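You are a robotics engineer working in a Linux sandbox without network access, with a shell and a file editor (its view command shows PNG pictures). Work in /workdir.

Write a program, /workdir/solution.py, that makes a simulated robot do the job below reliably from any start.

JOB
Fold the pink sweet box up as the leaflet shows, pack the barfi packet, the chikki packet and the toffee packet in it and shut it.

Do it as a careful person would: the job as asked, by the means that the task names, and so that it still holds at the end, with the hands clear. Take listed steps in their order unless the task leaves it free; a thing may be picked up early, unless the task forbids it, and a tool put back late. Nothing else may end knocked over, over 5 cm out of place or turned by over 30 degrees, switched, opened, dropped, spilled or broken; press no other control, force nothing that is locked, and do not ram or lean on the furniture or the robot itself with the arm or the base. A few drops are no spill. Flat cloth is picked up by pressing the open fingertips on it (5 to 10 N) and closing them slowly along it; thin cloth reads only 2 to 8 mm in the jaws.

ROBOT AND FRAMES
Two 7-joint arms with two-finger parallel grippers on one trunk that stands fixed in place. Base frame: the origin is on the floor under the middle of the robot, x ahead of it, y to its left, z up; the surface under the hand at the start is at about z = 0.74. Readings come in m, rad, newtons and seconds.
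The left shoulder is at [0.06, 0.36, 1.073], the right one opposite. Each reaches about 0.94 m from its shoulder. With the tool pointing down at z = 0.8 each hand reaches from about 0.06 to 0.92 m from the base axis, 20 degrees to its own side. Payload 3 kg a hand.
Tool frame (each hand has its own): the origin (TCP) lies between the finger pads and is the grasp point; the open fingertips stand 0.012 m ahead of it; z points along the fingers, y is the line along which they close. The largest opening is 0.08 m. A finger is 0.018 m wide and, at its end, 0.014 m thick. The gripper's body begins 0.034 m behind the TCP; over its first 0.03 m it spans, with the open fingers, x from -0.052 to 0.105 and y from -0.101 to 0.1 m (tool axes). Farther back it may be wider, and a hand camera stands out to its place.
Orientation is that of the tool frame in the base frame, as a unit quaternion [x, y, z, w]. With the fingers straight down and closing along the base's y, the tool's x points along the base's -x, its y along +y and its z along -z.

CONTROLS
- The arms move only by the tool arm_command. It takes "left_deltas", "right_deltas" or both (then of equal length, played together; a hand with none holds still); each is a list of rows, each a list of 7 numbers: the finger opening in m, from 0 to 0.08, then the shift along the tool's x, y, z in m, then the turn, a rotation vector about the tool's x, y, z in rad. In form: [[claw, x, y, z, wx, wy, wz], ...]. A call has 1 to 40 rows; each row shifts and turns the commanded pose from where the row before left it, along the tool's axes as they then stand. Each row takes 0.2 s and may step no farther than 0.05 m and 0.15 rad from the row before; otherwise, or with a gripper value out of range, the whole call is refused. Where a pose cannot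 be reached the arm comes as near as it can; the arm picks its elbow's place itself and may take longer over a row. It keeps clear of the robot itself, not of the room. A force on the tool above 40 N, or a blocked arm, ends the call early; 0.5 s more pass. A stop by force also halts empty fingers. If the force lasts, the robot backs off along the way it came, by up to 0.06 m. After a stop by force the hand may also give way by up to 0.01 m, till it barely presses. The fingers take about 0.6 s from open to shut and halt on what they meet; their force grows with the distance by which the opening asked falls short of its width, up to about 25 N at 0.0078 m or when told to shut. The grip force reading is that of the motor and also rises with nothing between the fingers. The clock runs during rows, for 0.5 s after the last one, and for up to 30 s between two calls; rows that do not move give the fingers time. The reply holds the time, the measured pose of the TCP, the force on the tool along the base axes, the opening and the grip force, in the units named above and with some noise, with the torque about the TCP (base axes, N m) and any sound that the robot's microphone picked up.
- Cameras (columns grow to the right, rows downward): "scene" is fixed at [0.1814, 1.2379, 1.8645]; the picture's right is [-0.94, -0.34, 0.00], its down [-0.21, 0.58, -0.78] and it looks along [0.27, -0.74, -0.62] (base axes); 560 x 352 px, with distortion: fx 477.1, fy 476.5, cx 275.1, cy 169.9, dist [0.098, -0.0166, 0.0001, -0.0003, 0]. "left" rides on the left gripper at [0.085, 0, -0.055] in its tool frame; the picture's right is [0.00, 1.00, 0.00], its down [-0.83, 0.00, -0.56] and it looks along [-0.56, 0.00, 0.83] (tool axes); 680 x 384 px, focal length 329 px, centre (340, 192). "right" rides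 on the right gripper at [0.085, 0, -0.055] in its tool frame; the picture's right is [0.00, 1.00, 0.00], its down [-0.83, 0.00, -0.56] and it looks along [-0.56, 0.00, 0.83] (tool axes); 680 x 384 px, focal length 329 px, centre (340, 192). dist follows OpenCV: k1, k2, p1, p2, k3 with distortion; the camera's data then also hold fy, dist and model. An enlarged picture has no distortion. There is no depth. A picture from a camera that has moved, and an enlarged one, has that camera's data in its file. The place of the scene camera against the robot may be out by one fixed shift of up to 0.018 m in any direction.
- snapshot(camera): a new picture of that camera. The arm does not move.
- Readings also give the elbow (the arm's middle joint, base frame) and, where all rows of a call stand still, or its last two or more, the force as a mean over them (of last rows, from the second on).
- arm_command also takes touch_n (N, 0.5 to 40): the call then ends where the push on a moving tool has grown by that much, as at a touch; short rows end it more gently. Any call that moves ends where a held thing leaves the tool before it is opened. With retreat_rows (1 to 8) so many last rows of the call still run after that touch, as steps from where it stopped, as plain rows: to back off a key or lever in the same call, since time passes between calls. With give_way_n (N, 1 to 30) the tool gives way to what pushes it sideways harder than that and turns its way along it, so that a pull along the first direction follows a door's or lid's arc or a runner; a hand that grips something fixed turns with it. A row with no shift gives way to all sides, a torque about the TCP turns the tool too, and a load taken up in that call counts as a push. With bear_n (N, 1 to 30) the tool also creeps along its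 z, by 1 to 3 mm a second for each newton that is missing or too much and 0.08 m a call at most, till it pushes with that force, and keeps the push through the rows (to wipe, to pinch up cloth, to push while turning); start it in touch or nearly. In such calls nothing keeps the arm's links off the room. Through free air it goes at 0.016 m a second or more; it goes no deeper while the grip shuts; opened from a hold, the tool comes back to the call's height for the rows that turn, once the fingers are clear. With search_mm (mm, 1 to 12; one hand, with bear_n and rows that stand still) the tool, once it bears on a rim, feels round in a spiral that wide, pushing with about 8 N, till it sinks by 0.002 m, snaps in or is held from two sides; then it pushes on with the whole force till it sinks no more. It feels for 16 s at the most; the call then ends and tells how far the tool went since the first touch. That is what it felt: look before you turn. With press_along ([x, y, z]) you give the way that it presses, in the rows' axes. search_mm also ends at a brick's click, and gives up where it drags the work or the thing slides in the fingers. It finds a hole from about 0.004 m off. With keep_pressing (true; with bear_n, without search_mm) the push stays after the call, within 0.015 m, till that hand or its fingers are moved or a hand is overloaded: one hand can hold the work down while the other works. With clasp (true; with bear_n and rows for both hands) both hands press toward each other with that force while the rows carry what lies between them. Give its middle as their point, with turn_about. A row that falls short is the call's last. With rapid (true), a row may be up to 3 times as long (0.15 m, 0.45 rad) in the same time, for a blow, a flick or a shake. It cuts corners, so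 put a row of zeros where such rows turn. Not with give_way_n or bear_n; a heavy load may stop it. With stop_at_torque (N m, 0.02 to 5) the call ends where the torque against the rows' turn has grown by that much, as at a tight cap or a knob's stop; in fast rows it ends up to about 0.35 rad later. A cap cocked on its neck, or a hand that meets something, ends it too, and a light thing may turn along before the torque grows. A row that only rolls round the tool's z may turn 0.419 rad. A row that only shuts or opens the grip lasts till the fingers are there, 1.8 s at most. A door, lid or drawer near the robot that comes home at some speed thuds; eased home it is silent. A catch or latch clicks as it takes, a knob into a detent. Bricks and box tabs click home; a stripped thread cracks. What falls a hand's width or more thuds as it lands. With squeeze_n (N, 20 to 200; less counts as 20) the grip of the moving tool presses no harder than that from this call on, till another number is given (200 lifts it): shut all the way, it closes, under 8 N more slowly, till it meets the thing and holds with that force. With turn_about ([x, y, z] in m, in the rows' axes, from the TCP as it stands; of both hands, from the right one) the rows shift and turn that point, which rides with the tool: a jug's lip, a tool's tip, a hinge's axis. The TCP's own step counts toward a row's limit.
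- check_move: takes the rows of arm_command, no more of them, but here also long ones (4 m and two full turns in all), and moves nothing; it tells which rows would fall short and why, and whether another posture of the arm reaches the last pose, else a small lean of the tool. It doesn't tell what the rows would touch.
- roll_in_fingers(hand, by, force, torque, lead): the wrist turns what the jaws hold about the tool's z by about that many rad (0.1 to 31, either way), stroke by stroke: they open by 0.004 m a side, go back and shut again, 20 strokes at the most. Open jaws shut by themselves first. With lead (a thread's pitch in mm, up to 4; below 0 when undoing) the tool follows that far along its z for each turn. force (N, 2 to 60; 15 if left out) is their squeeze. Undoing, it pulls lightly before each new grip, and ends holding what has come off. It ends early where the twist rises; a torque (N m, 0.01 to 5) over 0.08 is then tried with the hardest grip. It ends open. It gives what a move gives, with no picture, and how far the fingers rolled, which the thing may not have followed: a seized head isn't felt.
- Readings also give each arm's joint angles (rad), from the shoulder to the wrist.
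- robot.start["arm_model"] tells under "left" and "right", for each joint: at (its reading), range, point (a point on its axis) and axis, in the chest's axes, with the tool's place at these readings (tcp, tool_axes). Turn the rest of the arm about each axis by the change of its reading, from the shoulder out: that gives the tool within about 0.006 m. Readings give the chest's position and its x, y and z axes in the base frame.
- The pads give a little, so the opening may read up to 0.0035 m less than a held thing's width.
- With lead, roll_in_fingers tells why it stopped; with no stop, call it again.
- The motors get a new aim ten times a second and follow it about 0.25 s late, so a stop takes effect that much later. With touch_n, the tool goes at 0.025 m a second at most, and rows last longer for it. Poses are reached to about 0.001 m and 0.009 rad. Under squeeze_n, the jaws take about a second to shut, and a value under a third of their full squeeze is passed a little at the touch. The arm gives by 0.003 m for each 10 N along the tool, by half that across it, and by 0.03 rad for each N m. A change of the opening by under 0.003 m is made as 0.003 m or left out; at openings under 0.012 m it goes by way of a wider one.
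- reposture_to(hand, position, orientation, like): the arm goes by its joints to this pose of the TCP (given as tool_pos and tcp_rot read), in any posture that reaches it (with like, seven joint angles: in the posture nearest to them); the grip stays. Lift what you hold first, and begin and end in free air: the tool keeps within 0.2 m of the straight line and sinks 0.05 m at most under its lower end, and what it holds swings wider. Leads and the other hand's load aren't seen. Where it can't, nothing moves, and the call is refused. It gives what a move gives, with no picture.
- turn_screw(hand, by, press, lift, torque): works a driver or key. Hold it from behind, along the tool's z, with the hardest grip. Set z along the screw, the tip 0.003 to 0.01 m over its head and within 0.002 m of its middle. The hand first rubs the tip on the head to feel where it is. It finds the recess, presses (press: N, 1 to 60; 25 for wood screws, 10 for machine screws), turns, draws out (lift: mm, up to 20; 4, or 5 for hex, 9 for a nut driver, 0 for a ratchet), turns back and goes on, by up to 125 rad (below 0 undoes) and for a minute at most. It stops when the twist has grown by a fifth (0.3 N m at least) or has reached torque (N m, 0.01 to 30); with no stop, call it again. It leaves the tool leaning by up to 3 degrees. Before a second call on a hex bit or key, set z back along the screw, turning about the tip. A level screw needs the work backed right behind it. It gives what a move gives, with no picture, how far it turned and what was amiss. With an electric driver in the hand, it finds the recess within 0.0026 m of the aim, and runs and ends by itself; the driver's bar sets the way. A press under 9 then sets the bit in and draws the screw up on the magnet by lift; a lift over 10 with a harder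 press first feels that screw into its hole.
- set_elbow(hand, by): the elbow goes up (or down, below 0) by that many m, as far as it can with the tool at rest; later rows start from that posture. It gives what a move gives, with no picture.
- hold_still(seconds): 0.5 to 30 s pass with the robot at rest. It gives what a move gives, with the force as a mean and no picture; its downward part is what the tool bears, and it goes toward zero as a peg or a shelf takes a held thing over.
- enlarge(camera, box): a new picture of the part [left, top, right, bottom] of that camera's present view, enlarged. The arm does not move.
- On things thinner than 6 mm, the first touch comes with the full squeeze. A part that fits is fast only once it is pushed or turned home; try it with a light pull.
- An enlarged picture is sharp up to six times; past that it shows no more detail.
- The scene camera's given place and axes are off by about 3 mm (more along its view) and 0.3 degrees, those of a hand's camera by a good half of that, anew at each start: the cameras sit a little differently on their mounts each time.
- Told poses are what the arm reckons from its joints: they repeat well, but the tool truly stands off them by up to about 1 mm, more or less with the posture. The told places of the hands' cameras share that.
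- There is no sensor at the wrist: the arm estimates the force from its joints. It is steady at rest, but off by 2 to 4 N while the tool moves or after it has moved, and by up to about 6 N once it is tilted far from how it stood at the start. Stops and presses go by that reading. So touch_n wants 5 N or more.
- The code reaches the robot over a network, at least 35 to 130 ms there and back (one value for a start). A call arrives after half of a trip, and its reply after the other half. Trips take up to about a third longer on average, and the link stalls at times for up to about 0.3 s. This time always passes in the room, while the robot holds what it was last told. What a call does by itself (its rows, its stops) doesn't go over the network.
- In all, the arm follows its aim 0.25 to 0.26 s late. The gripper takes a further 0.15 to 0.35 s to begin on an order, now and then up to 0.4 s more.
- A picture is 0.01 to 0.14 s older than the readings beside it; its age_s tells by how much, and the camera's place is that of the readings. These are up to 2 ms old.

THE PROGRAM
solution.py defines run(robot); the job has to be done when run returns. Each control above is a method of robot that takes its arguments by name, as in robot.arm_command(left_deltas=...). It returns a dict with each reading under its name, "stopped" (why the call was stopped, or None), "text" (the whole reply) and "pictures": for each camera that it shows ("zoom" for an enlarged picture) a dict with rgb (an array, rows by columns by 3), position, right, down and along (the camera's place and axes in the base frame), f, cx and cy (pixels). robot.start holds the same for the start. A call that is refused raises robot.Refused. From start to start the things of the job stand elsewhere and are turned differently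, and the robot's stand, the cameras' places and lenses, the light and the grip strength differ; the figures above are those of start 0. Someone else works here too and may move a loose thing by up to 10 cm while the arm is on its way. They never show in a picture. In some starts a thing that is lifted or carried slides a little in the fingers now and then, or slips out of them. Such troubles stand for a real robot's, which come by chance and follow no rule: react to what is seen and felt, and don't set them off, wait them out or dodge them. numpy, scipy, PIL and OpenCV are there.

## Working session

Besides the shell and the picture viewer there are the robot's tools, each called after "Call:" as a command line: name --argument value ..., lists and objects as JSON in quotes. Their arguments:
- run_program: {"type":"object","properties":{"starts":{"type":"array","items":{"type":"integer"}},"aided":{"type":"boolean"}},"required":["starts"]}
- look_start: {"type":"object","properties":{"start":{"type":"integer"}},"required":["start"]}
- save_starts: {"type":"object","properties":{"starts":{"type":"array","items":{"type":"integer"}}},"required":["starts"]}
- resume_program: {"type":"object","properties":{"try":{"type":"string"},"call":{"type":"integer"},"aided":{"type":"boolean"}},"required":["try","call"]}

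Start 0 reads:
t: 0.0
left_tool_pos: [0.6385, 0.1718, 0.9788]
left_tcp_rot: [0.0, 1.0, 0.0, 0.0]
left_force: [0.0, 0.0, 0.0]
left_ft_torque: [0.0, 0.0, 0.0]
left_gripper_width: 0.08
left_grip_force: 0.1
left_joint angles: [0.241, 0.278, 0.079, 1.95, -0.028, 0.916, 0.333]
left_elbow: [0.2189, 0.3138, 1.3539]
right_tool_pos: [0.4691, -0.2539, 1.0554]
right_tcp_rot: [0.0, 1.0, 0.0, 0.0]
right_force: [0.0, 0.0, 0.0]
right_ft_torque: [0.0, 0.0, 0.0]
right_gripper_width: 0.08
right_grip_force: 0.0
right_joint angles: [0.136, -0.361, 0.113, 2.494, 0.047, 1.009, 0.216]
right_elbow: [0.0242, -0.3561, 1.398]
chest position: [-0.0, -0.0001, 1.0729]
chest axes: [[1.0, 0.0, 0.0], [0.0, 1.0, 0.0], [0.0, 0.0, 1.0]]
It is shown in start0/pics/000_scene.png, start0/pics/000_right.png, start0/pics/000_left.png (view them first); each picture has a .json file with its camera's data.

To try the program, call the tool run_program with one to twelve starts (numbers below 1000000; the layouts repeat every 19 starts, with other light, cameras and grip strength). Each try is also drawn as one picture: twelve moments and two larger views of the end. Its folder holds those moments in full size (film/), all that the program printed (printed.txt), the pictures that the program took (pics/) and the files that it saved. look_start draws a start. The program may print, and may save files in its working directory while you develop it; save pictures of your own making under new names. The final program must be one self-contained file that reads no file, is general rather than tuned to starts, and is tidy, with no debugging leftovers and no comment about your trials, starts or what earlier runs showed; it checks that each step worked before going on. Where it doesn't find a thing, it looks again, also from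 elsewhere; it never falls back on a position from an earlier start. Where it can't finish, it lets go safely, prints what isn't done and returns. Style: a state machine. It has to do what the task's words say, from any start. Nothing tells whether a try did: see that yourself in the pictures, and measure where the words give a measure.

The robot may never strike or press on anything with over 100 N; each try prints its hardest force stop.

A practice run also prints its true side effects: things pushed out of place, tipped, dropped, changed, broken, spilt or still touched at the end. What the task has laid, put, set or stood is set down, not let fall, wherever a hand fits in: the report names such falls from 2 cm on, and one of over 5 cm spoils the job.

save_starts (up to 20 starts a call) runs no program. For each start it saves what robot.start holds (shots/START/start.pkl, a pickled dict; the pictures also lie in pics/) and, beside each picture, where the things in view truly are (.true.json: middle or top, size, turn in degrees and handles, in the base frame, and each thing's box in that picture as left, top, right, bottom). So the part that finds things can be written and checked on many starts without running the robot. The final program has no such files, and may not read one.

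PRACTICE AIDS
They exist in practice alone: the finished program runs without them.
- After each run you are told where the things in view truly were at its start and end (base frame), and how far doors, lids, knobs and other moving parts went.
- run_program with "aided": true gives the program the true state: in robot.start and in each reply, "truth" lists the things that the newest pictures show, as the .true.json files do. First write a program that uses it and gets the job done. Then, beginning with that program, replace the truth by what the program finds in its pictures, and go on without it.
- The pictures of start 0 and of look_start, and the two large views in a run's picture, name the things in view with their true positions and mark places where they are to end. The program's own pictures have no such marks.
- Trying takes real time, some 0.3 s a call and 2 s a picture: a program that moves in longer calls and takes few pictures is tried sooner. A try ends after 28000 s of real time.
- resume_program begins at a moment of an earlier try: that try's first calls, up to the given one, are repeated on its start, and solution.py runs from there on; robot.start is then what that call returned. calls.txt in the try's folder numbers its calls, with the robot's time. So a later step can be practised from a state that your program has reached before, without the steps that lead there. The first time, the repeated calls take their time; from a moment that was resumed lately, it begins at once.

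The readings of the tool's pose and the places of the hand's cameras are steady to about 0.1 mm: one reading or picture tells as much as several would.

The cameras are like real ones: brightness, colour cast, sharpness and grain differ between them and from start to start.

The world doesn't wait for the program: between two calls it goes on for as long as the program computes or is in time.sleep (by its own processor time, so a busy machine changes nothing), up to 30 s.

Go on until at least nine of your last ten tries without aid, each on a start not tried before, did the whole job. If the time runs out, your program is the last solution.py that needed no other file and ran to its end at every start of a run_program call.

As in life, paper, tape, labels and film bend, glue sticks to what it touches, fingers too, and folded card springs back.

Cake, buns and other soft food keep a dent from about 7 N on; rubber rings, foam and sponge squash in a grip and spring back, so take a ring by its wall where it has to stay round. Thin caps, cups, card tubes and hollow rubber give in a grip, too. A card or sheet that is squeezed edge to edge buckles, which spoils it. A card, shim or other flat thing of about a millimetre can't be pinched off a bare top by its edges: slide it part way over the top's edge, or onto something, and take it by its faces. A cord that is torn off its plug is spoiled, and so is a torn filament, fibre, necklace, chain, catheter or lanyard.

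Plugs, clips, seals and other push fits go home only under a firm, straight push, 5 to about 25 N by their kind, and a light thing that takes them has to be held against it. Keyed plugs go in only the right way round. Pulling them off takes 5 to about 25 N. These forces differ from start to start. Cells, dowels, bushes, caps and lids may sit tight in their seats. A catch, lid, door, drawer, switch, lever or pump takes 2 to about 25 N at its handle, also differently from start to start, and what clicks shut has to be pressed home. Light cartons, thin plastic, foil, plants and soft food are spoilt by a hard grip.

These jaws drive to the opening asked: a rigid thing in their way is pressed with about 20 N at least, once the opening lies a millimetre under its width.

```bash
cd /workdir; ls -laR . | head -50; cat start0/pics/*.json; nproc; free -g
```

```text
.:
total 16
drwxr-xr-x  4 agent agent 4096 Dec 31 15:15 .
drwxr-xr-x 22 root  root  4096 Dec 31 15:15 ..
drwxr-xr-x  2 agent agent 4096 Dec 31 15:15 pics
drwxr-xr-x  3 agent agent 4096 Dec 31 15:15 start0

./pics:
total 8
drwxr-xr-x 2 agent agent 4096 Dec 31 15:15 .
drwxr-xr-x 4 agent agent 4096 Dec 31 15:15 ..

./start0:
total 12
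drwxr-xr-x 3 agent agent 4096 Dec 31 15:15 .
drwxr-xr-x 4 agent agent 4096 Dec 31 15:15 ..
drwxr-xr-x 2 agent agent 4096 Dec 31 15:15 pics

./start0/pics:
total 1068
drwxr-xr-x 2 agent agent   4096 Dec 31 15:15 .
drwxr-xr-x 3 agent agent   4096 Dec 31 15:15 ..
-rw-r--r-- 1 agent agent    194 Jan  1  1970 000_left.json
-rw-r--r-- 1 agent agent 388082 Jan  1  1970 000_left.png
-rw-r--r-- 1 agent agent    197 Jan  1  1970 000_right.json
-rw-r--r-- 1 agent agent 371437 Jan  1  1970 000_right.png
-rw-r--r-- 1 agent agent    275 Jan  1  1970 000_scene.json
-rw-r--r-- 1 agent agent 308530 Jan  1  1970 000_scene.png
{"position": [0.5536, 0.1726, 1.0336], "right": [-0.001, 1.0, 0.0002], "down": [0.8277, 0.0007, 0.5612], "along": [0.5612, 0.0008, -0.8277], "f": 328.8, "cx": 340.0, "cy": 192.0, "age_s": 0.035}{"position": [0.3842, -0.2529, 1.1117], "right": [-0.0007, 1.0, -0.0004], "down": [0.8279, 0.0008, 0.5609], "along": [0.5609, 0.0001, -0.8279], "f": 328.8, "cx": 340.0, "cy": 192.0, "age_s": 0.049}{"position": [0.1814, 1.2379, 1.8645], "right": [-0.9391, -0.3438, 0.0], "down": [-0.2135, 0.5832, -0.7838], "along": [0.2694, -0.736, -0.621], "f": 477.1, "cx": 275.1, "cy": 169.9, "fy": 476.5, "dist": [0.098, -0.0166, 0.0001, -0.0003, 0], "model": "radial", "age_s": 0.086}2
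               total        used        free      shared  buff/cache   available
Mem:               3           0           3           0           0           3
Swap:              0           0           0
```

View /workdir/start0/pics/000_scene.png

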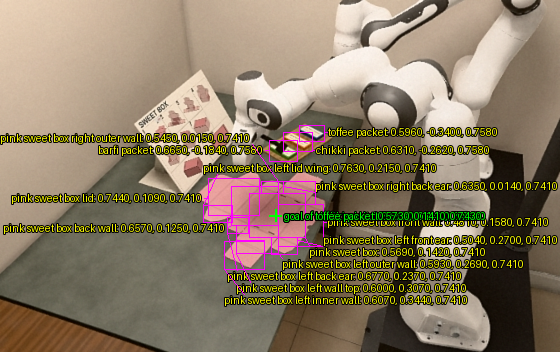

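View /workdir/start0/pics/000_right.png

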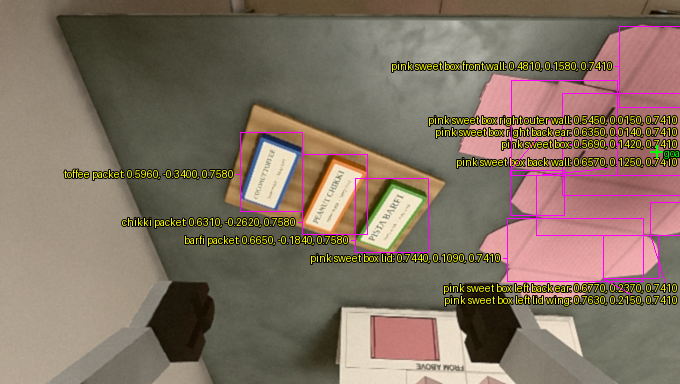

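View /workdir/start0/pics/000_left.png

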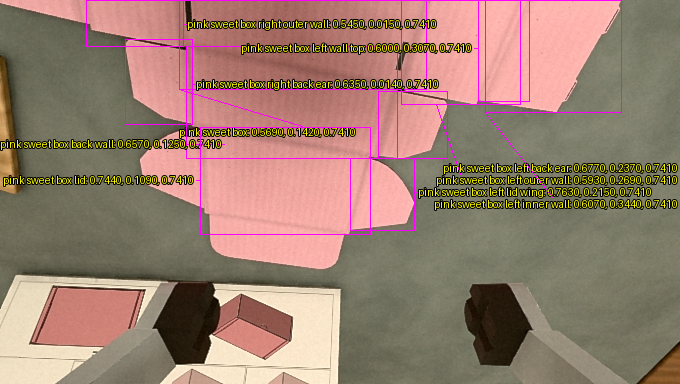

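Call:
save_starts --starts '[0,1,2,3,4,5,6,7,8,9,10,11,12,13,14,15,16,17,18]'

```text
shots/0: start.pkl, pics/000_scene.true.json, pics/000_right.true.json, pics/000_left.true.json
shots/1: start.pkl, pics/000_scene.true.json, pics/000_right.true.json, pics/000_left.true.json
shots/2: start.pkl, pics/000_scene.true.json, pics/000_right.true.json, pics/000_left.true.json
shots/3: start.pkl, pics/000_scene.true.json, pics/000_right.true.json, pics/000_left.true.json
shots/4: start.pkl, pics/000_scene.true.json, pics/000_right.true.json, pics/000_left.true.json
shots/5: start.pkl, pics/000_scene.true.json, pics/000_right.true.json, pics/000_left.true.json
shots/6: start.pkl, pics/000_scene.true.json, pics/000_right.true.json, pics/000_left.true.json
shots/7: start.pkl, pics/000_scene.true.json, pics/000_right.true.json, pics/000_left.true.json
shots/8: start.pkl, pics/000_scene.true.json, pics/000_right.true.json, pics/000_left.true.json
shots/9: start.pkl, pics/000_scene.true.json, pics/000_right.true.json, pics/000_left.true.json
shots/10: start.pkl, pics/000_scene.true.json, pics/000_right.true.json, pics/000_left.true.json
shots/11: start.pkl, pics/000_scene.true.json, pics/000_right.true.json, pics/000_left.true.json
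shots/12: start.pkl, pics/000_scene.true.json, pics/000_right.true.json, pics/000_left.true.json
shots/13: start.pkl, pics/000_scene.true.json, pics/000_right.true.json, pics/000_left.true.json
shots/14: start.pkl, pics/000_scene.true.json, pics/000_right.true.json, pics/000_left.true.json
shots/15: start.pkl, pics/000_scene.true.json, pics/000_right.true.json, pics/000_left.true.json
shots/16: start.pkl, pics/000_scene.true.json, pics/000_right.true.json, pics/000_left.true.json
shots/17: start.pkl, pics/000_scene.true.json, pics/000_right.true.json, pics/000_left.true.json
shots/18: start.pkl, pics/000_scene.true.json, pics/000_right.true.json, pics/000_left.true.json
```

```bash
cd /workdir; ls -R shots | head -40; python3 -c "import sys,cv2,numpy,scipy;print(sys.version,cv2.__version__,numpy.__version__,scipy.__version__)"; pip list 2>/dev/null
```

```text
shots:
0
1
10
11
12
13
14
15
16
17
18
2
3
4
5
6
7
8
9

shots/0:
pics
start.pkl

shots/0/pics:
000_left.json
000_left.png
000_left.true.json
000_right.json
000_right.png
000_right.true.json
000_scene.json
000_scene.png
000_scene.true.json

shots/1:
pics
start.pkl

3.13.15 (main, Aug  5 2026, 12:25:43) [GCC 15.3.0] 4.12.0 2.3.5 1.16.1
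```

```bash
cd /workdir; cat shots/0/pics/000_scene.true.json; echo; python3 -c "
import pickle
s=pickle.load(open('shots/0/start.pkl','rb'))
for k,v in s.items():
    if k=='pictures':
        for c,p in v.items(): print(c,{a:(b if a!='rgb' else b.shape) for a,b in p.items()})
    else: print(k,':',v)
"
```

```text
{"time_s": 0.0, "things": [{"name": "pink sweet box", "centre": [0.569, 0.142, 0.741], "size": [0.186, 0.108, 0.003], "yaw": -101.0, "tilt": 0, "foot_top_z": [0.74, 0.743], "box": [249, 193, 305, 237]}, {"name": "barfi packet", "centre": [0.665, -0.184, 0.758], "size": [0.105, 0.054, 0.016], "yaw": 156.0, "tilt": 0, "foot_top_z": [0.75, 0.766], "box": [269, 140, 297, 161]}, {"name": "pink sweet box inside", "top": [0.573, 0.141, 0.743], "size": [0.142, 0.081], "yaw": -101.0}, {"name": "chikki packet", "centre": [0.631, -0.262, 0.758], "size": [0.11, 0.046, 0.016], "yaw": 156.0, "tilt": 0, "foot_top_z": [0.75, 0.766], "box": [283, 132, 312, 151]}, {"name": "toffee packet", "centre": [0.596, -0.34, 0.758], "size": [0.095, 0.05, 0.016], "yaw": 156.0, "tilt": 0, "foot_top_z": [0.75, 0.766], "box": [299, 125, 324, 141]}, {"name": "pink sweet box back wall", "centre": [0.657, 0.125, 0.741], "moves": "turns", "axis": [-0.18, -0.98, 0.0], "pivot": [0.622, 0.132, 0.741], "now": -0.0, "shut_open": [90.0, 0.0], "box": [231, 186, 278, 225]}, {"name": "pink sweet box left back ear", "centre": [0.677, 0.237, 0.741], "handles": [[0.676, 0.256, 0.741]], "moves": "turns", "axis": [0.98, -0.18, 0.0], "pivot": [0.674, 0.213, 0.741], "now": 0.0, "shut_open": [90.0, 0.0], "box": [227, 217, 248, 233]}, {"name": "pink sweet box left outer wall", "centre": [0.593, 0.269, 0.741], "moves": "turns", "axis": [0.98, -0.18, 0.0], "pivot": [0.586, 0.233, 0.741], "now": -0.0, "shut_open":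 [90.0, 0.0], "box": [236, 225, 278, 253]}, {"name": "pink sweet box lid", "centre": [0.744, 0.109, 0.741], "moves": "turns", "axis": [-0.18, -0.98, 0.0], "pivot": [0.692, 0.119, 0.741], "now": -0.0, "shut_open": [90.0, 0.0], "box": [208, 178, 259, 215]}, {"name": "pink sweet box left lid wing", "centre": [0.763, 0.215, 0.741], "handles": [[0.778, 0.241, 0.741]], "moves": "turns", "axis": [0.98, -0.18, 0.0], "pivot": [0.757, 0.19, 0.741], "now": 0.0, "shut_open": [90.0, 0.0], "box": [203, 205, 232, 222]}, {"name": "pink sweet box left wall top", "centre": [0.6, 0.307, 0.741], "moves": "turns", "axis": [0.98, -0.18, 0.0], "pivot": [0.6, 0.303, 0.741], "now": 0.0, "shut_open": [90.0, 0.0], "box": [236, 240, 264, 253]}, {"name": "pink sweet box front wall", "centre": [0.481, 0.158, 0.741], "moves": "turns", "axis": [0.18, 0.98, 0.0], "pivot": [0.516, 0.152, 0.741], "now": 0.0, "shut_open": [90.0, 0.0], "box": [278, 204, 323, 246]}, {"name": "pink sweet box right back ear", "centre": [0.635, 0.014, 0.741], "handles": [[0.628, -0.003, 0.741]], "moves": "turns", "axis": [-0.98, 0.18, 0.0], "pivot": [0.641, 0.037, 0.741], "now": 0.0, "shut_open": [90.0, 0.0], "box": [261, 181, 283, 193]}, {"name": "pink sweet box left front ear", "centre": [0.504, 0.27, 0.741], "handles": [[0.511, 0.287, 0.741]], "moves": "turns", "axis": [0.98, -0.18, 0.0], "pivot": [0.497, 0.247, 0.741], "now": -0.0, "shut_open": [90.0, 0.0], "box": [271, 237, 297, 254]}, {"name": "pink sweet box left inner wall", "centre": [0.607, 0.344, 0.741], "handles": [[0.612, 0.371, 0.741]], "moves": "turns", "axis": [0.98, -0.18, 0.0], "pivot": [0.601, 0.31, 0.741], "now": 0.0, "shut_open": [90.0, 0.0], "box": [224, 241, 264, 269]}, {"name": "pink sweet box right outer wall", "centre": [0.545, 0.015, 0.741], "moves":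 "turns", "axis": [-0.98, 0.18, 0.0], "pivot": [0.552, 0.05, 0.741], "now": -0.0, "shut_open": [90.0, 0.0], "box": [278, 181, 315, 204]}]}
stopped : None
text : t: 0.0
left_tool_pos: [0.6385, 0.1718, 0.9788]
left_tcp_rot: [0.0, 1.0, 0.0, 0.0]
left_force: [0.0, 0.0, 0.0]
left_ft_torque: [0.0, 0.0, 0.0]
left_gripper_width: 0.08
left_grip_force: 0.1
left_joint angles: [0.241, 0.278, 0.079, 1.95, -0.028, 0.916, 0.333]
left_elbow: [0.2189, 0.3138, 1.3539]
right_tool_pos: [0.4691, -0.2539, 1.0554]
right_tcp_rot: [0.0, 1.0, 0.0, 0.0]
right_force: [0.0, 0.0, 0.0]
right_ft_torque: [0.0, 0.0, 0.0]
right_gripper_width: 0.08
right_grip_force: 0.0
right_joint angles: [0.136, -0.361, 0.113, 2.494, 0.047, 1.009, 0.216]
right_elbow: [0.0242, -0.3561, 1.398]
chest position: [-0.0, -0.0001, 1.0729]
chest axes: [[1.0, 0.0, 0.0], [0.0, 1.0, 0.0], [0.0, 0.0, 1.0]]
t : 0.0
left_tool_pos : [0.6385, 0.1718, 0.9788]
left_tcp_rot : [0.0, 1.0, 0.0, 0.0]
left_force : [0.0, 0.0, 0.0]
left_ft_torque : [0.0, 0.0, 0.0]
left_gripper_width : 0.08
left_grip_force : 0.1
left_joint angles : [0.241, 0.278, 0.079, 1.95, -0.028, 0.916, 0.333]
left_elbow : [0.2189, 0.3138, 1.3539]
right_tool_pos : [0.4691, -0.2539, 1.0554]
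right_tcp_rot : [0.0, 1.0, 0.0, 0.0]
right_force : [0.0, 0.0, 0.0]
right_ft_torque : [0.0, 0.0, 0.0]
right_gripper_width : 0.08
right_grip_force : 0.0
right_joint angles : [0.136, -0.361, 0.113, 2.494, 0.047, 1.009, 0.216]
right_elbow : [0.0242, -0.3561, 1.398]
chest position : [-0.0, -0.0001, 1.0729]
chest axes : [[1.0, 0.0, 0.0], [0.0, 1.0, 0.0], [0.0, 0.0, 1.0]]
scene {'position': array([0.1814, 1.2379, 1.8645]), 'right': array([-0.9391, -0.3438,  0.    ]), 'down': array([-0.2135,  0.5832, -0.7838]), 'along': array([ 0.2694, -0.736 , -0.621 ]), 'f': 477.1, 'cx': 275.1, 'cy': 169.9, 'fy': 476.5, 'dist': array([ 0.098 , -0.0166,  0.0001, -0.0003,  0.    ]), 'model': 'radial', 'age_s': 0.086, 'rgb': (352, 560, 3)}
right {'position': array([ 0.3842, -0.2529,  1.1117]), 'right': array([-7.e-04,  1.e+00, -4.e-04]), 'down': array([8.279e-01, 8.000e-04, 5.609e-01]), 'along': array([ 5.609e-01,  1.000e-04, -8.279e-01]), 'f': 328.8, 'cx': 340.0, 'cy': 192.0, 'age_s': 0.049, 'rgb': (384, 680, 3)}
left {'position': array([0.5536, 0.1726, 1.0336]), 'right': array([-1.e-03,  1.e+00,  2.e-04]), 'down': array([8.277e-01, 7.000e-04, 5.612e-01]), 'along': array([ 5.612e-01,  8.000e-04, -8.277e-01]), 'f': 328.8, 'cx': 340.0, 'cy': 192.0, 'age_s': 0.035, 'rgb': (384, 680, 3)}
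arm_model : {'left': {'at': [0.24016, 0.27733, 0.07889, 1.94953, -0.02723, 0.9156, 0.33318], 'range': [[-2.86234, 2.86234], [-1.72788, 1.72788], [-2.86234, 2.86234], [0.10472, 3.03687], [-2.86234, 2.86234], [-0.57596, 3.12414], [-3.64774, 2.07694]], 'point': [[0.06, 0.36, 0.0], [0.06, 0.36, 0.0], [0.144, 0.3394, 0.3039], [0.2193, 0.3143, 0.2814], [0.5554, 0.2006, 0.1128], [0.5554, 0.2006, 0.1128], [0.6385, 0.1718, 0.0058]], 'axis': [[0.0, 0.0, -1.0], [0.2378, 0.9713, 0.0], [-0.266, 0.0651, -0.9618], [0.3107, 0.9503, -0.0216], [-0.7495, 0.2589, 0.6093], [0.3265, 0.9452, 0.0], [-0.0001, 0.0001, 1.0]], 'slides': [False, False, False, False, False, False, False], 'tcp': [0.6386, 0.1718, -0.0942], 'tool_axes': [[-1.0, -0.0006, -0.0001], [-0.0006, 1.0, -0.0001], [0.0001, -0.0001, -1.0]]}, 'right': {'at': [0.13579, -0.36163, 0.1131, 2.4932, 0.04695, 1.00915, 0.21607], 'range': [[-2.86234, 2.86234], [-1.72788, 1.72788], [-2.86234, 2.86234], [0.10472, 3.03687], [-2.86234, 2.86234], [-0.57596, 3.12414], [-3.64774, 2.07694]], 'point': [[0.06, -0.36, 0.0], [0.06, -0.36, 0.0], [-0.0508, -0.3751, 0.2956], [0.0239, -0.3555, 0.3246], [0.3833, -0.2725, 0.1895], [0.3833, -0.2725, 0.1895], [0.4692, -0.2537, 0.0825]], 'axis': [[0.0, 0.0, 1.0], [-0.1354, 0.9908, 0.0], [-0.3506, -0.0479, 0.9353], [-0.2391, 0.9702, -0.0399], [0.8263, 0.1817, -0.5332], [-0.2148, 0.9767, -0.0002], [-0.0007, -0.0003, -1.0]], 'slides': [False, False, False, False, False, False, False], 'tcp': [0.4691, -0.2537, -0.0175], 'tool_axes': [[-1.0, -0.0004, 0.0007], [-0.0004, 1.0, -0.0003], [-0.0007, -0.0003, -1.0]]}}
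```

```bash
cd /workdir; python3 -c "
import cv2,numpy as np
ims=[cv2.imread(f'shots/{i}/pics/000_scene.png') for i in range(19)]
ims.append(ims[0]*0)
for k in range(2):
    sub=ims[k*10:k*10+10]+[ims[0]*0]*2
    cv2.imwrite(f'pics/scenes{k}.png',np.vstack([np.hstack(sub[r*3:r*3+3]) for r in range(4)]))
"
```

```text
(no output)
```

View /workdir/pics/scenes0.png

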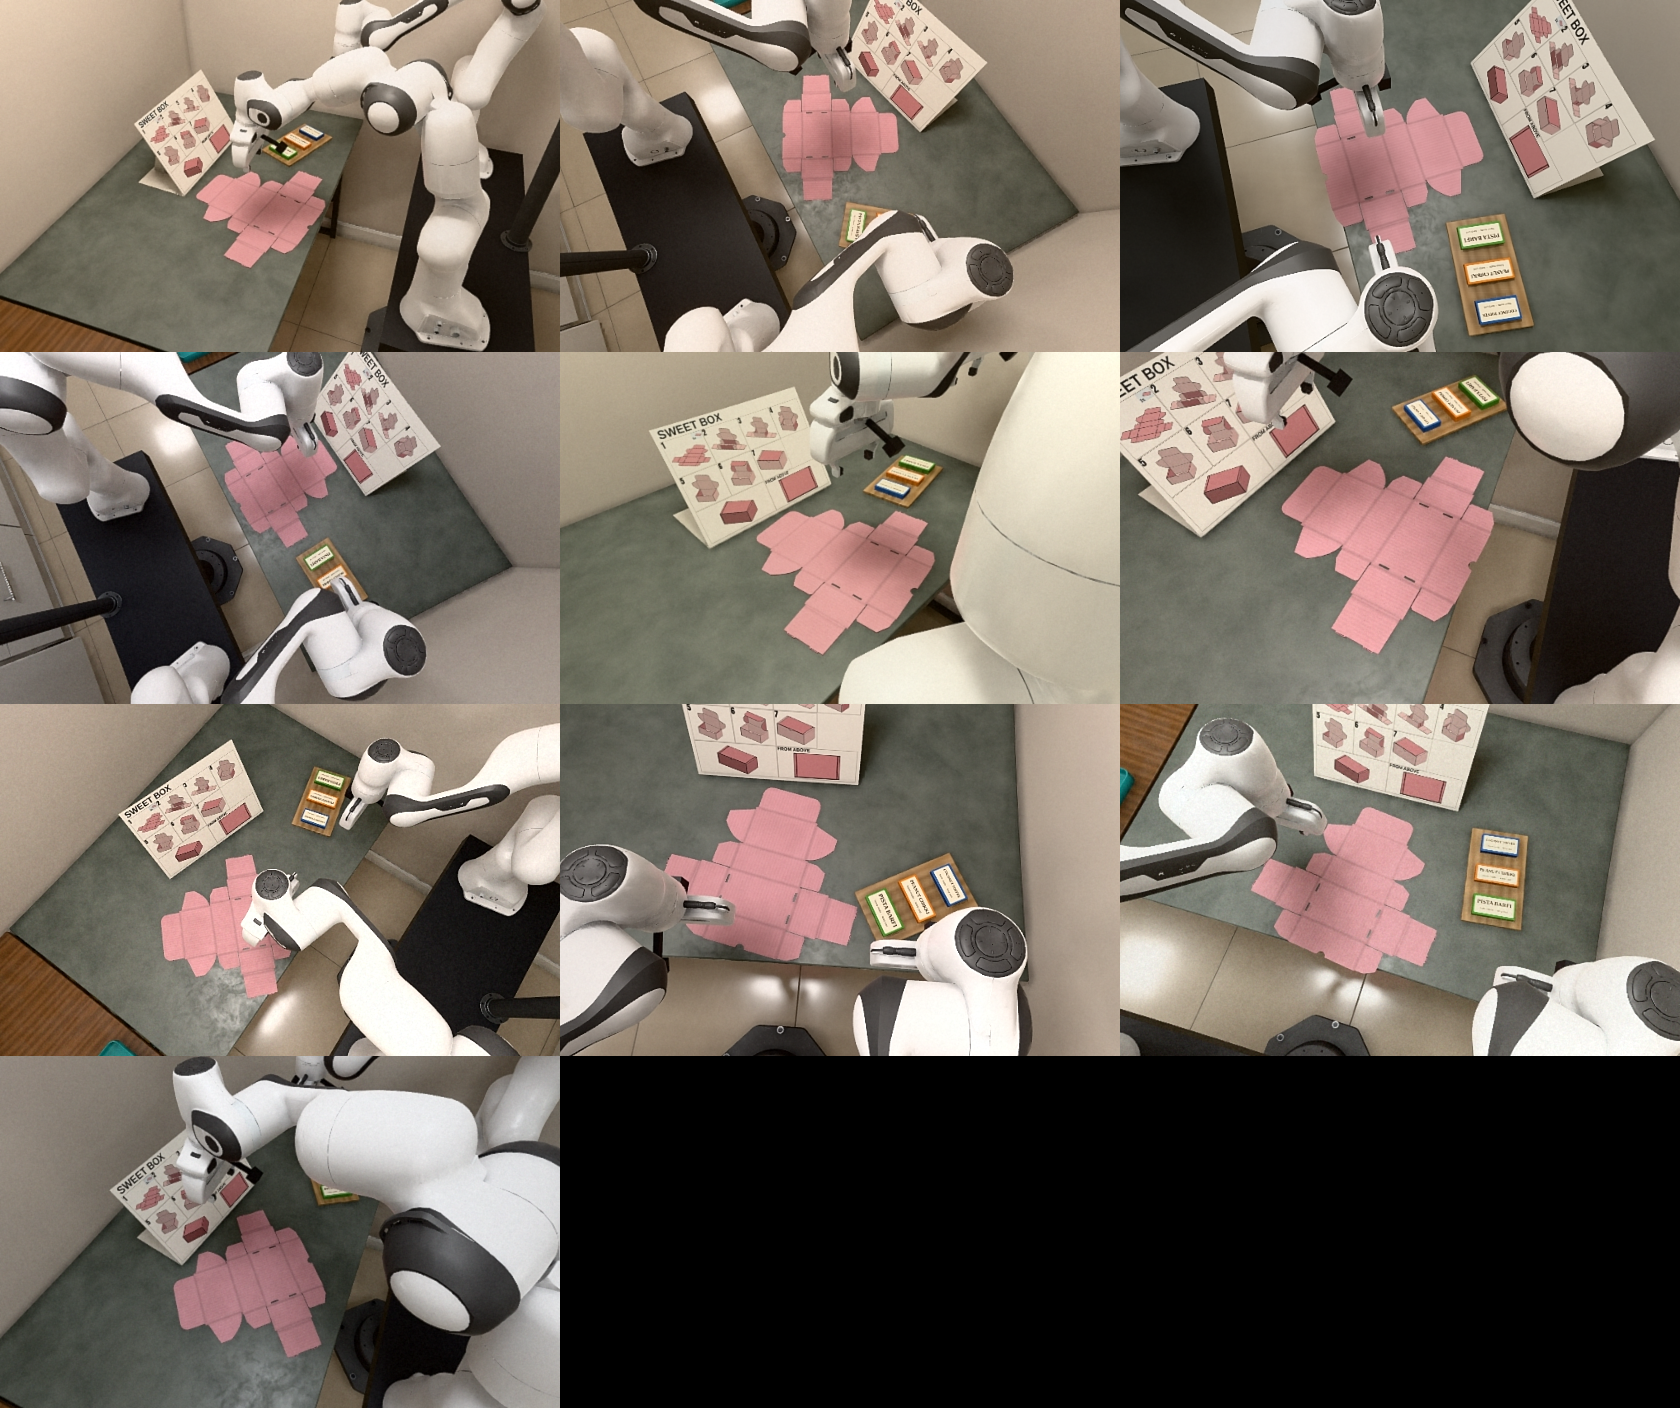

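```bash
cd /workdir; python3 -c "
import json,pickle,numpy as np
for i in range(19):
    T={}
    for c in ['scene','left','right']:
        for t in json.load(open(f'shots/{i}/pics/000_{c}.true.json'))['things']: T[t['name']]=t
    b=T['pink sweet box']
    s=pickle.load(open(f'shots/{i}/start.pkl','rb'))
    print(i,b['centre'],b['size'],b['yaw'],T.get('pink sweet box inside',{}).get('size'), '|',[ (T[n]['centre'],T[n]['size'],T[n]['yaw']) for n in ['barfi packet','chikki packet','toffee packet'] if n in T], s['left_tool_pos'],s['right_tool_pos'], s['pictures']['scene']['position'])
"
```

```text
0 [0.569, 0.142, 0.741] [0.186, 0.108, 0.003] -101.0 [0.142, 0.081] | [([0.665, -0.184, 0.758], [0.105, 0.054, 0.016], 156.0), ([0.631, -0.262, 0.758], [0.11, 0.046, 0.016], 156.0), ([0.596, -0.34, 0.758], [0.095, 0.05, 0.016], 156.0)] [0.6385, 0.1718, 0.9788] [0.4691, -0.2539, 1.0554] [0.1814 1.2379 1.8645]
1 [0.513, 0.113, 0.741] [0.186, 0.108, 0.003] -117.0 [0.142, 0.081] | [([0.475, -0.241, 0.758], [0.105, 0.054, 0.016], -129.0), ([0.541, -0.295, 0.758], [0.11, 0.046, 0.016], -129.0), ([0.607, -0.348, 0.758], [0.095, 0.05, 0.016], -129.0)] [0.582, 0.1316, 1.0783] [0.5597, -0.3898, 1.0142] [ 0.3932 -0.2518  1.732 ]
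2 [0.531, 0.116, 0.741] [0.186, 0.108, 0.003] -90.0 [0.142, 0.081] | [([0.737, -0.143, 0.758], [0.105, 0.054, 0.016], 172.0), ([0.726, -0.227, 0.758], [0.11, 0.046, 0.016], 172.0), ([0.714, -0.311, 0.758], [0.095, 0.05, 0.016], 172.0)] [0.5427, 0.1476, 1.0279] [0.4929, -0.237, 1.0235] [ 0.4851 -0.2369  1.7271]
3 [0.527, 0.127, 0.741] [0.186, 0.108, 0.003] -86.0 [0.142, 0.081] | [([0.584, -0.203, 0.758], [0.105, 0.054, 0.016], -175.0), ([0.592, -0.288, 0.758], [0.11, 0.046, 0.016], -175.0), ([0.599, -0.372, 0.758], [0.095, 0.05, 0.016], -175.0)] [0.6525, 0.1697, 1.0188] [0.5452, -0.3468, 1.0413] [ 0.4315 -0.1379  1.7768]
4 [0.425, 0.073, 0.741] [0.186, 0.108, 0.003] -80.0 [0.142, 0.081] | [([0.611, -0.385, 0.758], [0.105, 0.054, 0.016], 11.0), ([0.595, -0.302, 0.758], [0.11, 0.046, 0.016], 11.0), ([0.579, -0.218, 0.758], [0.095, 0.05, 0.016], 11.0)] [0.4804, 0.069, 1.0064] [0.4866, -0.3235, 1.0801] [0.0322 0.5629 1.3919]
5 [0.436, 0.131, 0.741] [0.186, 0.108, 0.003] -97.0 [0.142, 0.081] | [([0.441, -0.342, 0.758], [0.105, 0.054, 0.016], -39.0), ([0.494, -0.276, 0.758], [0.11, 0.046, 0.016], -39.0), ([0.547, -0.209, 0.758], [0.095, 0.05, 0.016], -39.0)] [0.6746, 0.1136, 1.0053] [0.4677, -0.3024, 1.0212] [0.3118 0.6004 1.5049]
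6 [0.612, 0.23, 0.741] [0.186, 0.108, 0.003] -43.0 [0.142, 0.081] | [([0.692, -0.379, 0.758], [0.105, 0.054, 0.016], 15.0), ([0.67, -0.297, 0.758], [0.11, 0.046, 0.016], 15.0), ([0.648, -0.215, 0.758], [0.095, 0.05, 0.016], 15.0)] [0.5244, 0.2216, 1.0343] [0.5057, -0.1972, 1.0153] [0.3791 0.41   2.1115]
7 [0.571, 0.001, 0.741] [0.186, 0.108, 0.003] -103.0 [0.142, 0.081] | [([0.555, -0.308, 0.758], [0.105, 0.054, 0.016], -153.0), ([0.594, -0.384, 0.758], [0.11, 0.046, 0.016], -153.0), ([0.632, -0.46, 0.758], [0.095, 0.05, 0.016], -153.0)] [0.4795, 0.0738, 0.9941] [0.4276, -0.3542, 1.0218] [ 0.3737 -0.2033  1.7318]
8 [0.537, -0.013, 0.741] [0.186, 0.108, 0.003] -97.0 [0.142, 0.081] | [([0.653, -0.377, 0.758], [0.105, 0.054, 0.016], -83.0), ([0.738, -0.366, 0.758], [0.11, 0.046, 0.016], -83.0), ([0.822, -0.355, 0.758], [0.095, 0.05, 0.016], -83.0)] [0.6345, 0.1227, 0.9755] [0.4434, -0.4431, 1.0545] [ 0.3701 -0.205   1.7435]
9 [0.506, 0.162, 0.741] [0.186, 0.108, 0.003] -46.0 [0.142, 0.081] | [([0.426, -0.218, 0.758], [0.105, 0.054, 0.016], -147.0), ([0.472, -0.29, 0.758], [0.11, 0.046, 0.016], -147.0), ([0.518, -0.361, 0.758], [0.095, 0.05, 0.016], -147.0)] [0.6548, 0.1311, 1.0559] [0.5771, -0.2661, 1.024] [0.3334 0.5514 1.6253]
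10 [0.524, 0.172, 0.741] [0.186, 0.108, 0.003] -88.0 [0.142, 0.081] | [([0.546, -0.348, 0.758], [0.105, 0.054, 0.016], -38.0), ([0.598, -0.281, 0.758], [0.11, 0.046, 0.016], -38.0), ([0.65, -0.214, 0.758], [0.095, 0.05, 0.016], -38.0)] [0.6383, 0.1848, 0.9933] [0.5916, -0.2698, 1.0257] [ 0.4002 -0.2017  1.7636]
11 [0.427, 0.113, 0.741] [0.186, 0.108, 0.003] -72.0 [0.142, 0.081] | [([0.688, -0.272, 0.758], [0.105, 0.054, 0.016], 96.0), ([0.603, -0.281, 0.758], [0.11, 0.046, 0.016], 96.0), ([0.519, -0.29, 0.758], [0.095, 0.05, 0.016], 96.0)] [0.4787, 0.0807, 1.0633] [0.5612, -0.3653, 1.005] [0.33   0.1836 1.757 ]
12 [0.421, 0.148, 0.741] [0.186, 0.108, 0.003] -83.0 [0.142, 0.081] | [([0.682, -0.28, 0.758], [0.105, 0.054, 0.016], 98.0), ([0.598, -0.291, 0.758], [0.11, 0.046, 0.016], 98.0), ([0.513, -0.302, 0.758], [0.095, 0.05, 0.016], 98.0)] [0.6673, 0.2006, 1.0164] [0.5293, -0.3353, 1.0431] [0.2415 0.9534 1.6845]
13 [0.431, 0.059, 0.741] [0.186, 0.108, 0.003] -72.0 [0.142, 0.081] | [([0.515, -0.452, 0.758], [0.105, 0.054, 0.016], -55.0), ([0.585, -0.404, 0.758], [0.11, 0.046, 0.016], -55.0), ([0.655, -0.355, 0.758], [0.095, 0.05, 0.016], -55.0)] [0.5877, 0.1, 1.065] [0.4515, -0.3449, 0.9995] [ 0.3047 -0.1395  1.8045]
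14 [0.603, 0.183, 0.741] [0.186, 0.108, 0.003] -89.0 [0.142, 0.081] | [([0.72, -0.184, 0.758], [0.105, 0.054, 0.016], 156.0), ([0.685, -0.261, 0.758], [0.11, 0.046, 0.016], 156.0), ([0.65, -0.339, 0.758], [0.095, 0.05, 0.016], 156.0)] [0.5904, 0.1811, 1.0574] [0.4801, -0.226, 0.9762] [ 0.3006 -0.383   1.6261]
15 [0.467, 0.102, 0.741] [0.186, 0.108, 0.003] -76.0 [0.142, 0.081] | [([0.707, -0.167, 0.758], [0.105, 0.054, 0.016], 177.0), ([0.702, -0.252, 0.758], [0.11, 0.046, 0.016], 177.0), ([0.698, -0.337, 0.758], [0.095, 0.05, 0.016], 177.0)] [0.5382, 0.1925, 1.0228] [0.5425, -0.3421, 1.0305] [ 0.3199 -0.1961  1.7389]
16 [0.422, 0.163, 0.741] [0.186, 0.108, 0.003] -70.0 [0.142, 0.081] | [([0.586, -0.14, 0.758], [0.105, 0.054, 0.016], 177.0), ([0.582, -0.225, 0.758], [0.11, 0.046, 0.016], 177.0), ([0.577, -0.31, 0.758], [0.095, 0.05, 0.016], 177.0)] [0.5053, 0.2184, 0.9841] [0.5551, -0.3086, 1.0599] [ 0.1552 -0.1249  1.7235]
17 [0.508, 0.132, 0.741] [0.186, 0.108, 0.003] -109.0 [0.142, 0.081] | [([0.49, -0.208, 0.758], [0.105, 0.054, 0.016], -139.0), ([0.545, -0.272, 0.758], [0.11, 0.046, 0.016], -139.0), ([0.601, -0.336, 0.758], [0.095, 0.05, 0.016], -139.0)] [0.6712, 0.1779, 0.9996] [0.5148, -0.2843, 1.0651] [ 0.2895 -0.0244  1.7277]
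18 [0.522, 0.078, 0.741] [0.186, 0.108, 0.003] -109.0 [0.142, 0.081] | [([0.475, -0.304, 0.758], [0.105, 0.054, 0.016], -114.0), ([0.553, -0.338, 0.758], [0.11, 0.046, 0.016], -114.0), ([0.631, -0.372, 0.758], [0.095, 0.05, 0.016], -114.0)] [0.6696, 0.1452, 1.0692] [0.4768, -0.4253, 1.0351] [ 0.2943 -0.1942  1.7303]
```

```bash
mkdir -p /workdir/dev; cd /workdir; cat > dev/base.py <<'EOF'
import numpy as np, cv2, json, pickle
from scipy.spatial.transform import Rotation as Rot

def Rq(q): return Rot.from_quat(q).as_matrix()
def Rz(a): return Rot.from_rotvec([0,0,a]).as_matrix()
def Rv(v): return Rot.from_rotvec(v).as_matrix()
DOWN=np.diag([-1.,1.,-1.])

class Arms:
    def __init__(s,robot):
        s.r=robot; s.last=robot.start
        s.cmd={}; s.grip={}
        for h in ('left','right'):
            s.cmd[h]=s.pose(h); s.grip[h]=float(min(0.08,s.last[h+'_gripper_width']))
    def pose(s,h):
        return np.array(s.last[h+'_tool_pos']),Rq(s.last[h+'_tcp_rot'])
    def rows(s,h,p,R,g=None,step=0.04,ang=0.13,n=None):
        p0,R0=s.cmd[h]
        rv=Rot.from_matrix(R0.T@R).as_rotvec()
        if n is None: n=max(1,int(np.ceil(np.linalg.norm(p-p0)/step)),int(np.ceil(np.linalg.norm(rv)/ang)))
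        if g is None: g=s.grip[h]
        out=[];Rc=R0
        for i in range(n):
            out.append([g,*(Rc.T@((p-p0)/n)),*(rv/n)])
            Rc=Rc@Rv(rv/n)
        return [[float(x) for x in r] for r in out]
    def go(s,h,p,R,g=None,step=0.04,ang=0.13,**kw):
        p=np.array(p,float)
        rows=s.rows(h,p,R,g,step,ang)
        for k in range(0,len(rows),40):
            s.last=s.r.arm_command(**{h+'_deltas':rows[k:k+40]},**kw)
            if s.last['stopped']: break
        if g is not None: s.grip[h]=g
        s.cmd[h]=(p,R) if not s.last['stopped'] else s.pose(h)
        return s.last
EOF
cat > dev/p1.py <<'EOF'
def run(robot):
    A=Arms(robot)
    print([m for m in dir(robot) if not m.startswith('_')])
    print(json.dumps(robot.start['truth']))
    r=A.go('left',[0.58,0.07,1.05],Rz(-0.2)@Rv([0,-0.35,0])@DOWN)
    print(r['text']); print(r.keys(), r['pictures'].keys())
    r=robot.snapshot(camera='left'); print(r['text'])
    r=robot.enlarge(camera='left',box=[100,50,450,300]); print(r['text'])
    r=A.go('left',[0.70,0.0,1.0],Rz(-0.2)@Rv([0,-0.55,0])@DOWN)
    r=robot.snapshot(camera='left')
    r=A.go('left',[0.62,0.14,1.12],Rz(-0.19)@Rv([0,0.59,0])@DOWN)
    r=robot.snapshot(camera='left')
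    print(json.dumps(r['truth']))
    r=robot.enlarge(camera='scene',box=[130,60,260,200])
    r=robot.enlarge(camera='scene',box=[190,160,340,280])
EOF
cat dev/base.py dev/p1.py > solution.py
```

```text
(no output)
```

Call:
run_program --starts '[0]' --aided true

```text
start 0: the program ran to its end; ended at 6 s after 9 calls; force stops 0; side effects: none; picture: runs/002_start0/film.png
truly, at the start (base frame, m): pink sweet box middle [0.569, 0.142, 0.741], turned -101.0 degrees; barfi packet middle [0.665, -0.184, 0.758], turned 156.0 degrees; pink sweet box inside top [0.573, 0.141, 0.743], turned -101.0 degrees; chikki packet middle [0.631, -0.262, 0.758], turned 156.0 degrees; toffee packet middle [0.596, -0.34, 0.758], turned 156.0 degrees; pink sweet box back wall middle [0.657, 0.125, 0.741], turned to -0.0 degrees (shut 90.0, open 0.0); pink sweet box left back ear middle [0.677, 0.237, 0.741], turned to 0.0 degrees (shut 90.0, open 0.0); pink sweet box left outer wall middle [0.593, 0.269, 0.741], turned to -0.0 degrees (shut 90.0, open 0.0); pink sweet box lid middle [0.744, 0.109, 0.741], turned to -0.0 degrees (shut 90.0, open 0.0); pink sweet box left lid wing middle [0.763, 0.215, 0.741], turned to 0.0 degrees (shut 90.0, open 0.0); pink sweet box left wall top middle [0.6, 0.307, 0.741], turned to 0.0 degrees (shut 90.0, open 0.0); pink sweet box front wall middle [0.481, 0.158, 0.741], turned to 0.0 degrees (shut 90.0, open 0.0); pink sweet box right back ear middle [0.635, 0.014, 0.741], turned to 0.0 degrees (shut 90.0, open 0.0); pink sweet box left front ear middle [0.504, 0.27, 0.741], turned to -0.0 degrees (shut 90.0, open 0.0); pink sweet box left inner wall middle [0.607, 0.344, 0.741], turned to 0.0 degrees (shut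 90.0, open 0.0); pink sweet box right outer wall middle [0.545, 0.015, 0.741], turned to -0.0 degrees (shut 90.0, open 0.0)
truly, at the end (base frame, m): pink sweet box middle [0.569, 0.142, 0.741], turned -101.0 degrees; barfi packet middle [0.665, -0.184, 0.758], turned 156.0 degrees; pink sweet box inside top [0.573, 0.141, 0.743], turned -101.0 degrees; chikki packet middle [0.631, -0.262, 0.758], turned 156.0 degrees; toffee packet middle [0.596, -0.34, 0.758], turned 156.0 degrees; sweets board middle [0.631, -0.262, 0.745], turned 156.0 degrees; pink sweet box right inner wall middle [0.531, -0.061, 0.741], turned to 0.0 degrees (shut 90.0, open 0.0); pink sweet box back wall middle [0.657, 0.125, 0.741], turned to -0.0 degrees (shut 90.0, open 0.0); pink sweet box left back ear middle [0.677, 0.237, 0.741], turned to 0.0 degrees (shut 90.0, open 0.0); pink sweet box right wall top middle [0.538, -0.023, 0.741], turned to 0.0 degrees (shut 90.0, open 0.0); pink sweet box right back ear middle [0.635, 0.014, 0.741], turned to 0.0 degrees (shut 90.0, open 0.0); pink sweet box lid middle [0.744, 0.109, 0.741], turned to -0.0 degrees (shut 90.0, open 0.0); pink sweet box left outer wall middle [0.593, 0.269, 0.741], turned to -0.0 degrees (shut 90.0, open 0.0); pink sweet box front wall middle [0.481, 0.158, 0.741], turned to 0.0 degrees (shut 90.0, open 0.0); pink sweet box right outer wall middle [0.545, 0.015, 0.741], turned to -0.0 degrees (shut 90.0, open 0.0); pink sweet box left lid wing middle [0.763, 0.215, 0.741], turned to 0.0 degrees (shut 90.0, open 0.0)
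truly, parts that move: pink sweet box back wall turns from 90 (shut) to 0 (open) degrees: -0 at the start, -0 to -0 on the way, -0 at the end; pink sweet box left back ear turns from 90 (shut) to 0 (open) degrees: 0 at the start, 0 to 0 on the way, 0 at the end; pink sweet box left outer wall turns from 90 (shut) to 0 (open) degrees: -0 at the start, -0 to -0 on the way, -0 at the end; pink sweet box lid turns from 90 (shut) to 0 (open) degrees: -0 at the start, -0 to -0 on the way, -0 at the end; pink sweet box left lid wing turns from 90 (shut) to 0 (open) degrees: 0 at the start, 0 to 0 on the way, 0 at the end; pink sweet box left wall top turns from 90 (shut) to 0 (open) degrees: 0 at the start, 0 to 0 on the way, 0 at the end; pink sweet box front wall turns from 90 (shut) to 0 (open) degrees: 0 at the start, 0 to 0 on the way, 0 at the end; pink sweet box right back ear turns from 90 (shut) to 0 (open) degrees: 0 at the start, 0 to 0 on the way, 0 at the end
yaw": -101.0}, {"name": "chikki packet", "centre": [0.631, -0.262, 0.758], "size": [0.11, 0.046, 0.016], "yaw": 156.0, "tilt": 0, "foot_top_z": [0.75, 0.766]}, {"name": "toffee packet", "centre": [0.596, -0.34, 0.758], "size": [0.095, 0.05, 0.016], "yaw": 156.0, "tilt": 0, "foot_top_z": [0.75, 0.766]}, {"name": "sweets board", "centre": [0.631, -0.262, 0.745], "size": [0.15, 0.26, 0.01], "yaw": 156.0, "tilt": 0, "foot_top_z": [0.74, 0.75]}, {"name": "pink sweet box right inner wall", "centre": [0.531, -0.061, 0.741], "handles": [[0.526, -0.088, 0.741]], "moves": "turns", "axis": [-0.98, 0.18, 0.0], "pivot": [0.537, -0.026, 0.741], "now": 0.0, "shut_open": [90.0, 0.0]}, {"name": "pink sweet box back wall", "centre": [0.657, 0.125, 0.741], "moves": "turns", "axis": [-0.18, -0.98, 0.0], "pivot": [0.622, 0.132, 0.741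], "now": -0.0, "shut_open": [90.0, 0.0]}, {"name": "pink sweet box left back ear", "centre": [0.677, 0.237, 0.741], "handles": [[0.676, 0.256, 0.741]], "moves": "turns", "axis": [0.98, -0.18, 0.0], "pivot": [0.674, 0.213, 0.741], "now": 0.0, "shut_open": [90.0, 0.0]}, {"name": "pink sweet box right wall top", "centre": [0.538, -0.023, 0.741], "moves": "turns", "axis": [-0.98, 0.18, 0.0], "pivot": [0.539, -0.02, 0.741], "now": 0.0, "shut_open": [90.0, 0.0]}, {"name": "pink sweet box right back ear", "centre": [0.635, 0.014, 0.741], "handles": [[0.628, -0.003, 0.741]], "moves": "turns", "axis": [-0.98, 0.18, 0.0], "pivot": [0.641, 0.037, 0.741], "now": 0.0, "shut_open": [90.0, 0.0]}, {"name": "pink sweet box lid", "centre": [0.744, 0.109, 0.741], "moves": "turns", "axis": [-0.18, -0.98, 0.0], "pivot": [0.692, 0.119, 0.741], "now": -0.0, "shut_open": [90.0, 0.0]}, {"name": "pink sweet box left outer wall", "centre": [0.593, 0.269, 0.741], "moves": "turns", "axis": [0.98, -0.18, 0.0], "pivot": [0.586, 0.233, 0.741], "now": -0.0, "shut_open": [90.0, 0.0]}, {"name": "pink sweet box front wall", "centre": [0.481, 0.158, 0.741], "moves": "turns", "axis": [0.18, 0.98, 0.0], "pivot": [0.516, 0.152, 0.741], "now": 0.0, "shut_open": [90.0, 0.0]}, {"name": "pink sweet box right outer wall", "centre": [0.545, 0.015, 0.741], "moves": "turns", "axis": [-0.98, 0.18, 0.0], "pivot": [0.552, 0.05, 0.741], "now": -0.0, "shut_open": [90.0, 0.0]}, {"name": "pink sweet box left lid wing", "centre": [0.763, 0.215, 0.741], "handles": [[0.778, 0.241, 0.741]], "moves": "turns", "axis": [0.98, -0.18, 0.0], "pivot": [0.757, 0.19, 0.741], "now": 0.0, "shut_open": [90.0, 0.0]}]
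```

```bash
cd /workdir; ls -R runs/002_start0; cat runs/002_start0/calls.txt; head -c 6000 runs/002_start0/printed.txt | cut -c1-600
```

```text
runs/002_start0:
calls.txt
film
film.png
pics
printed.txt
solution.py

runs/002_start0/film:
00_0s.png
01_0s.png
02_0s.png
03_5s.png
04_5s.png
05_5s.png
06_5s.png
07_5s.png
08_5s.png
09_6s.png
10_6s.png
11_6s.png

runs/002_start0/pics:
000_left.json
000_left.png
000_right.json
000_right.png
000_scene.json
000_scene.png
002_left.json
002_left.png
003_zoom.json
003_zoom.png
005_left.json
005_left.png
008_left.json
008_left.png
009_zoom.json
009_zoom.png
010_zoom.json
010_zoom.png
1 1.4 s arm_command
2 1.4 s snapshot
3 1.5 s enlarge
4 2.9 s arm_command
5 2.9 s snapshot
6 5.5 s arm_command
7 5.5 s snapshot
8 5.6 s enlarge
9 5.7 s enlarge
['Refused', 'start']
[{"name": "pink sweet box", "centre": [0.569, 0.142, 0.741], "size": [0.186, 0.108, 0.003], "yaw": -101.0, "tilt": 0, "foot_top_z": [0.74, 0.743]}, {"name": "barfi packet", "centre": [0.665, -0.184, 0.758], "size": [0.105, 0.054, 0.016], "yaw": 156.0, "tilt": 0, "foot_top_z": [0.75, 0.766]}, {"name": "pink sweet box inside", "top": [0.573, 0.141, 0.743], "size": [0.142, 0.081], "yaw": -101.0}, {"name": "chikki packet", "centre": [0.631, -0.262, 0.758], "size": [0.11, 0.046, 0.016], "yaw": 156.0, "tilt": 0, "foot_top_z": [0.75, 0.766]}, {"name": "toffee packet", "centre": [0.596, -0.34, 0.758],
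t: 1.4
left_tool_pos: [0.5799, 0.0705, 1.0502]
left_tcp_rot: [0.097, 0.98, -0.016, 0.173]
left_force: [0.2, 2.6, 0.3]
left_ft_torque: [-0.19, -0.1, -0.04]
left_gripper_width: 0.08
left_grip_force: 0.1
left_joint angles: [0.363, 0.026, 0.159, 2.201, -0.208, 0.592, 0.478]
left_elbow: [0.1392, 0.3161, 1.387]
right_tool_pos: [0.4693, -0.2538, 1.0553]
right_tcp_rot: [0.0, 1.0, 0.0, -0.001]
right_force: [0.4, 0.4, 0.8]
right_ft_torque: [-0.05, 0.08, 0.01]
right_gripper_width: 0.08
right_grip_force: 0.1
right_joint angles: [0.136, -0.361, 0.113, 2.494, 0.047, 1.009, 0.216]
right_elbow: [0.0242, -0.3561, 1.398]
left joints allow a turn about the tool's z of: [4.014, -1.571]
chest position: [0.0002, 0.0001, 1.0729]
chest axes: [[1.0, 0.0, -0.0002], [0.0, 1.0, -0.0002], [0.0002, 0.0002, 1.0]]
dict_keys(['stopped', 'text', 't', 'left_tool_pos', 'left_tcp_rot', 'left_force', 'left_ft_torque', 'left_gripper_width', 'left_grip_force', 'left_joint angles', 'left_elbow', 'right_tool_pos', 'right_tcp_rot', 'right_force', 'right_ft_torque', 'right_gripper_width', 'right_grip_force', 'right_joint angles', 'right_elbow', "left joints allow a turn about the tool's z of", 'chest position', 'chest axes', 'truth', 'pictures']) dict_keys([])
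taken
1.54 times; it has an f, cx and cy of its own
[{"name": "pink sweet box", "centre": [0.569, 0.142, 0.741], "size": [0.186, 0.108, 0.003], "yaw": -101.0, "tilt": 0, "foot_top_z": [0.74, 0.743]}, {"name": "barfi packet", "centre": [0.665, -0.184, 0.758], "size": [0.105, 0.054, 0.016], "yaw": 156.0, "tilt": 0, "foot_top_z": [0.75, 0.766]}, {"name": "pink sweet box inside", "top": [0.573, 0.141, 0.743], "size": [0.142, 0.081], "yaw": -101.0}, {"name": "chikki packet", "centre": [0.631, -0.262, 0.758], "size": [0.11, 0.046, 0.016], "yaw": 156.0, "tilt": 0, "foot_top_z": [0.75, 0.766]}, {"name": "toffee packet", "centre": [0.596, -0.34, 0.758],
```

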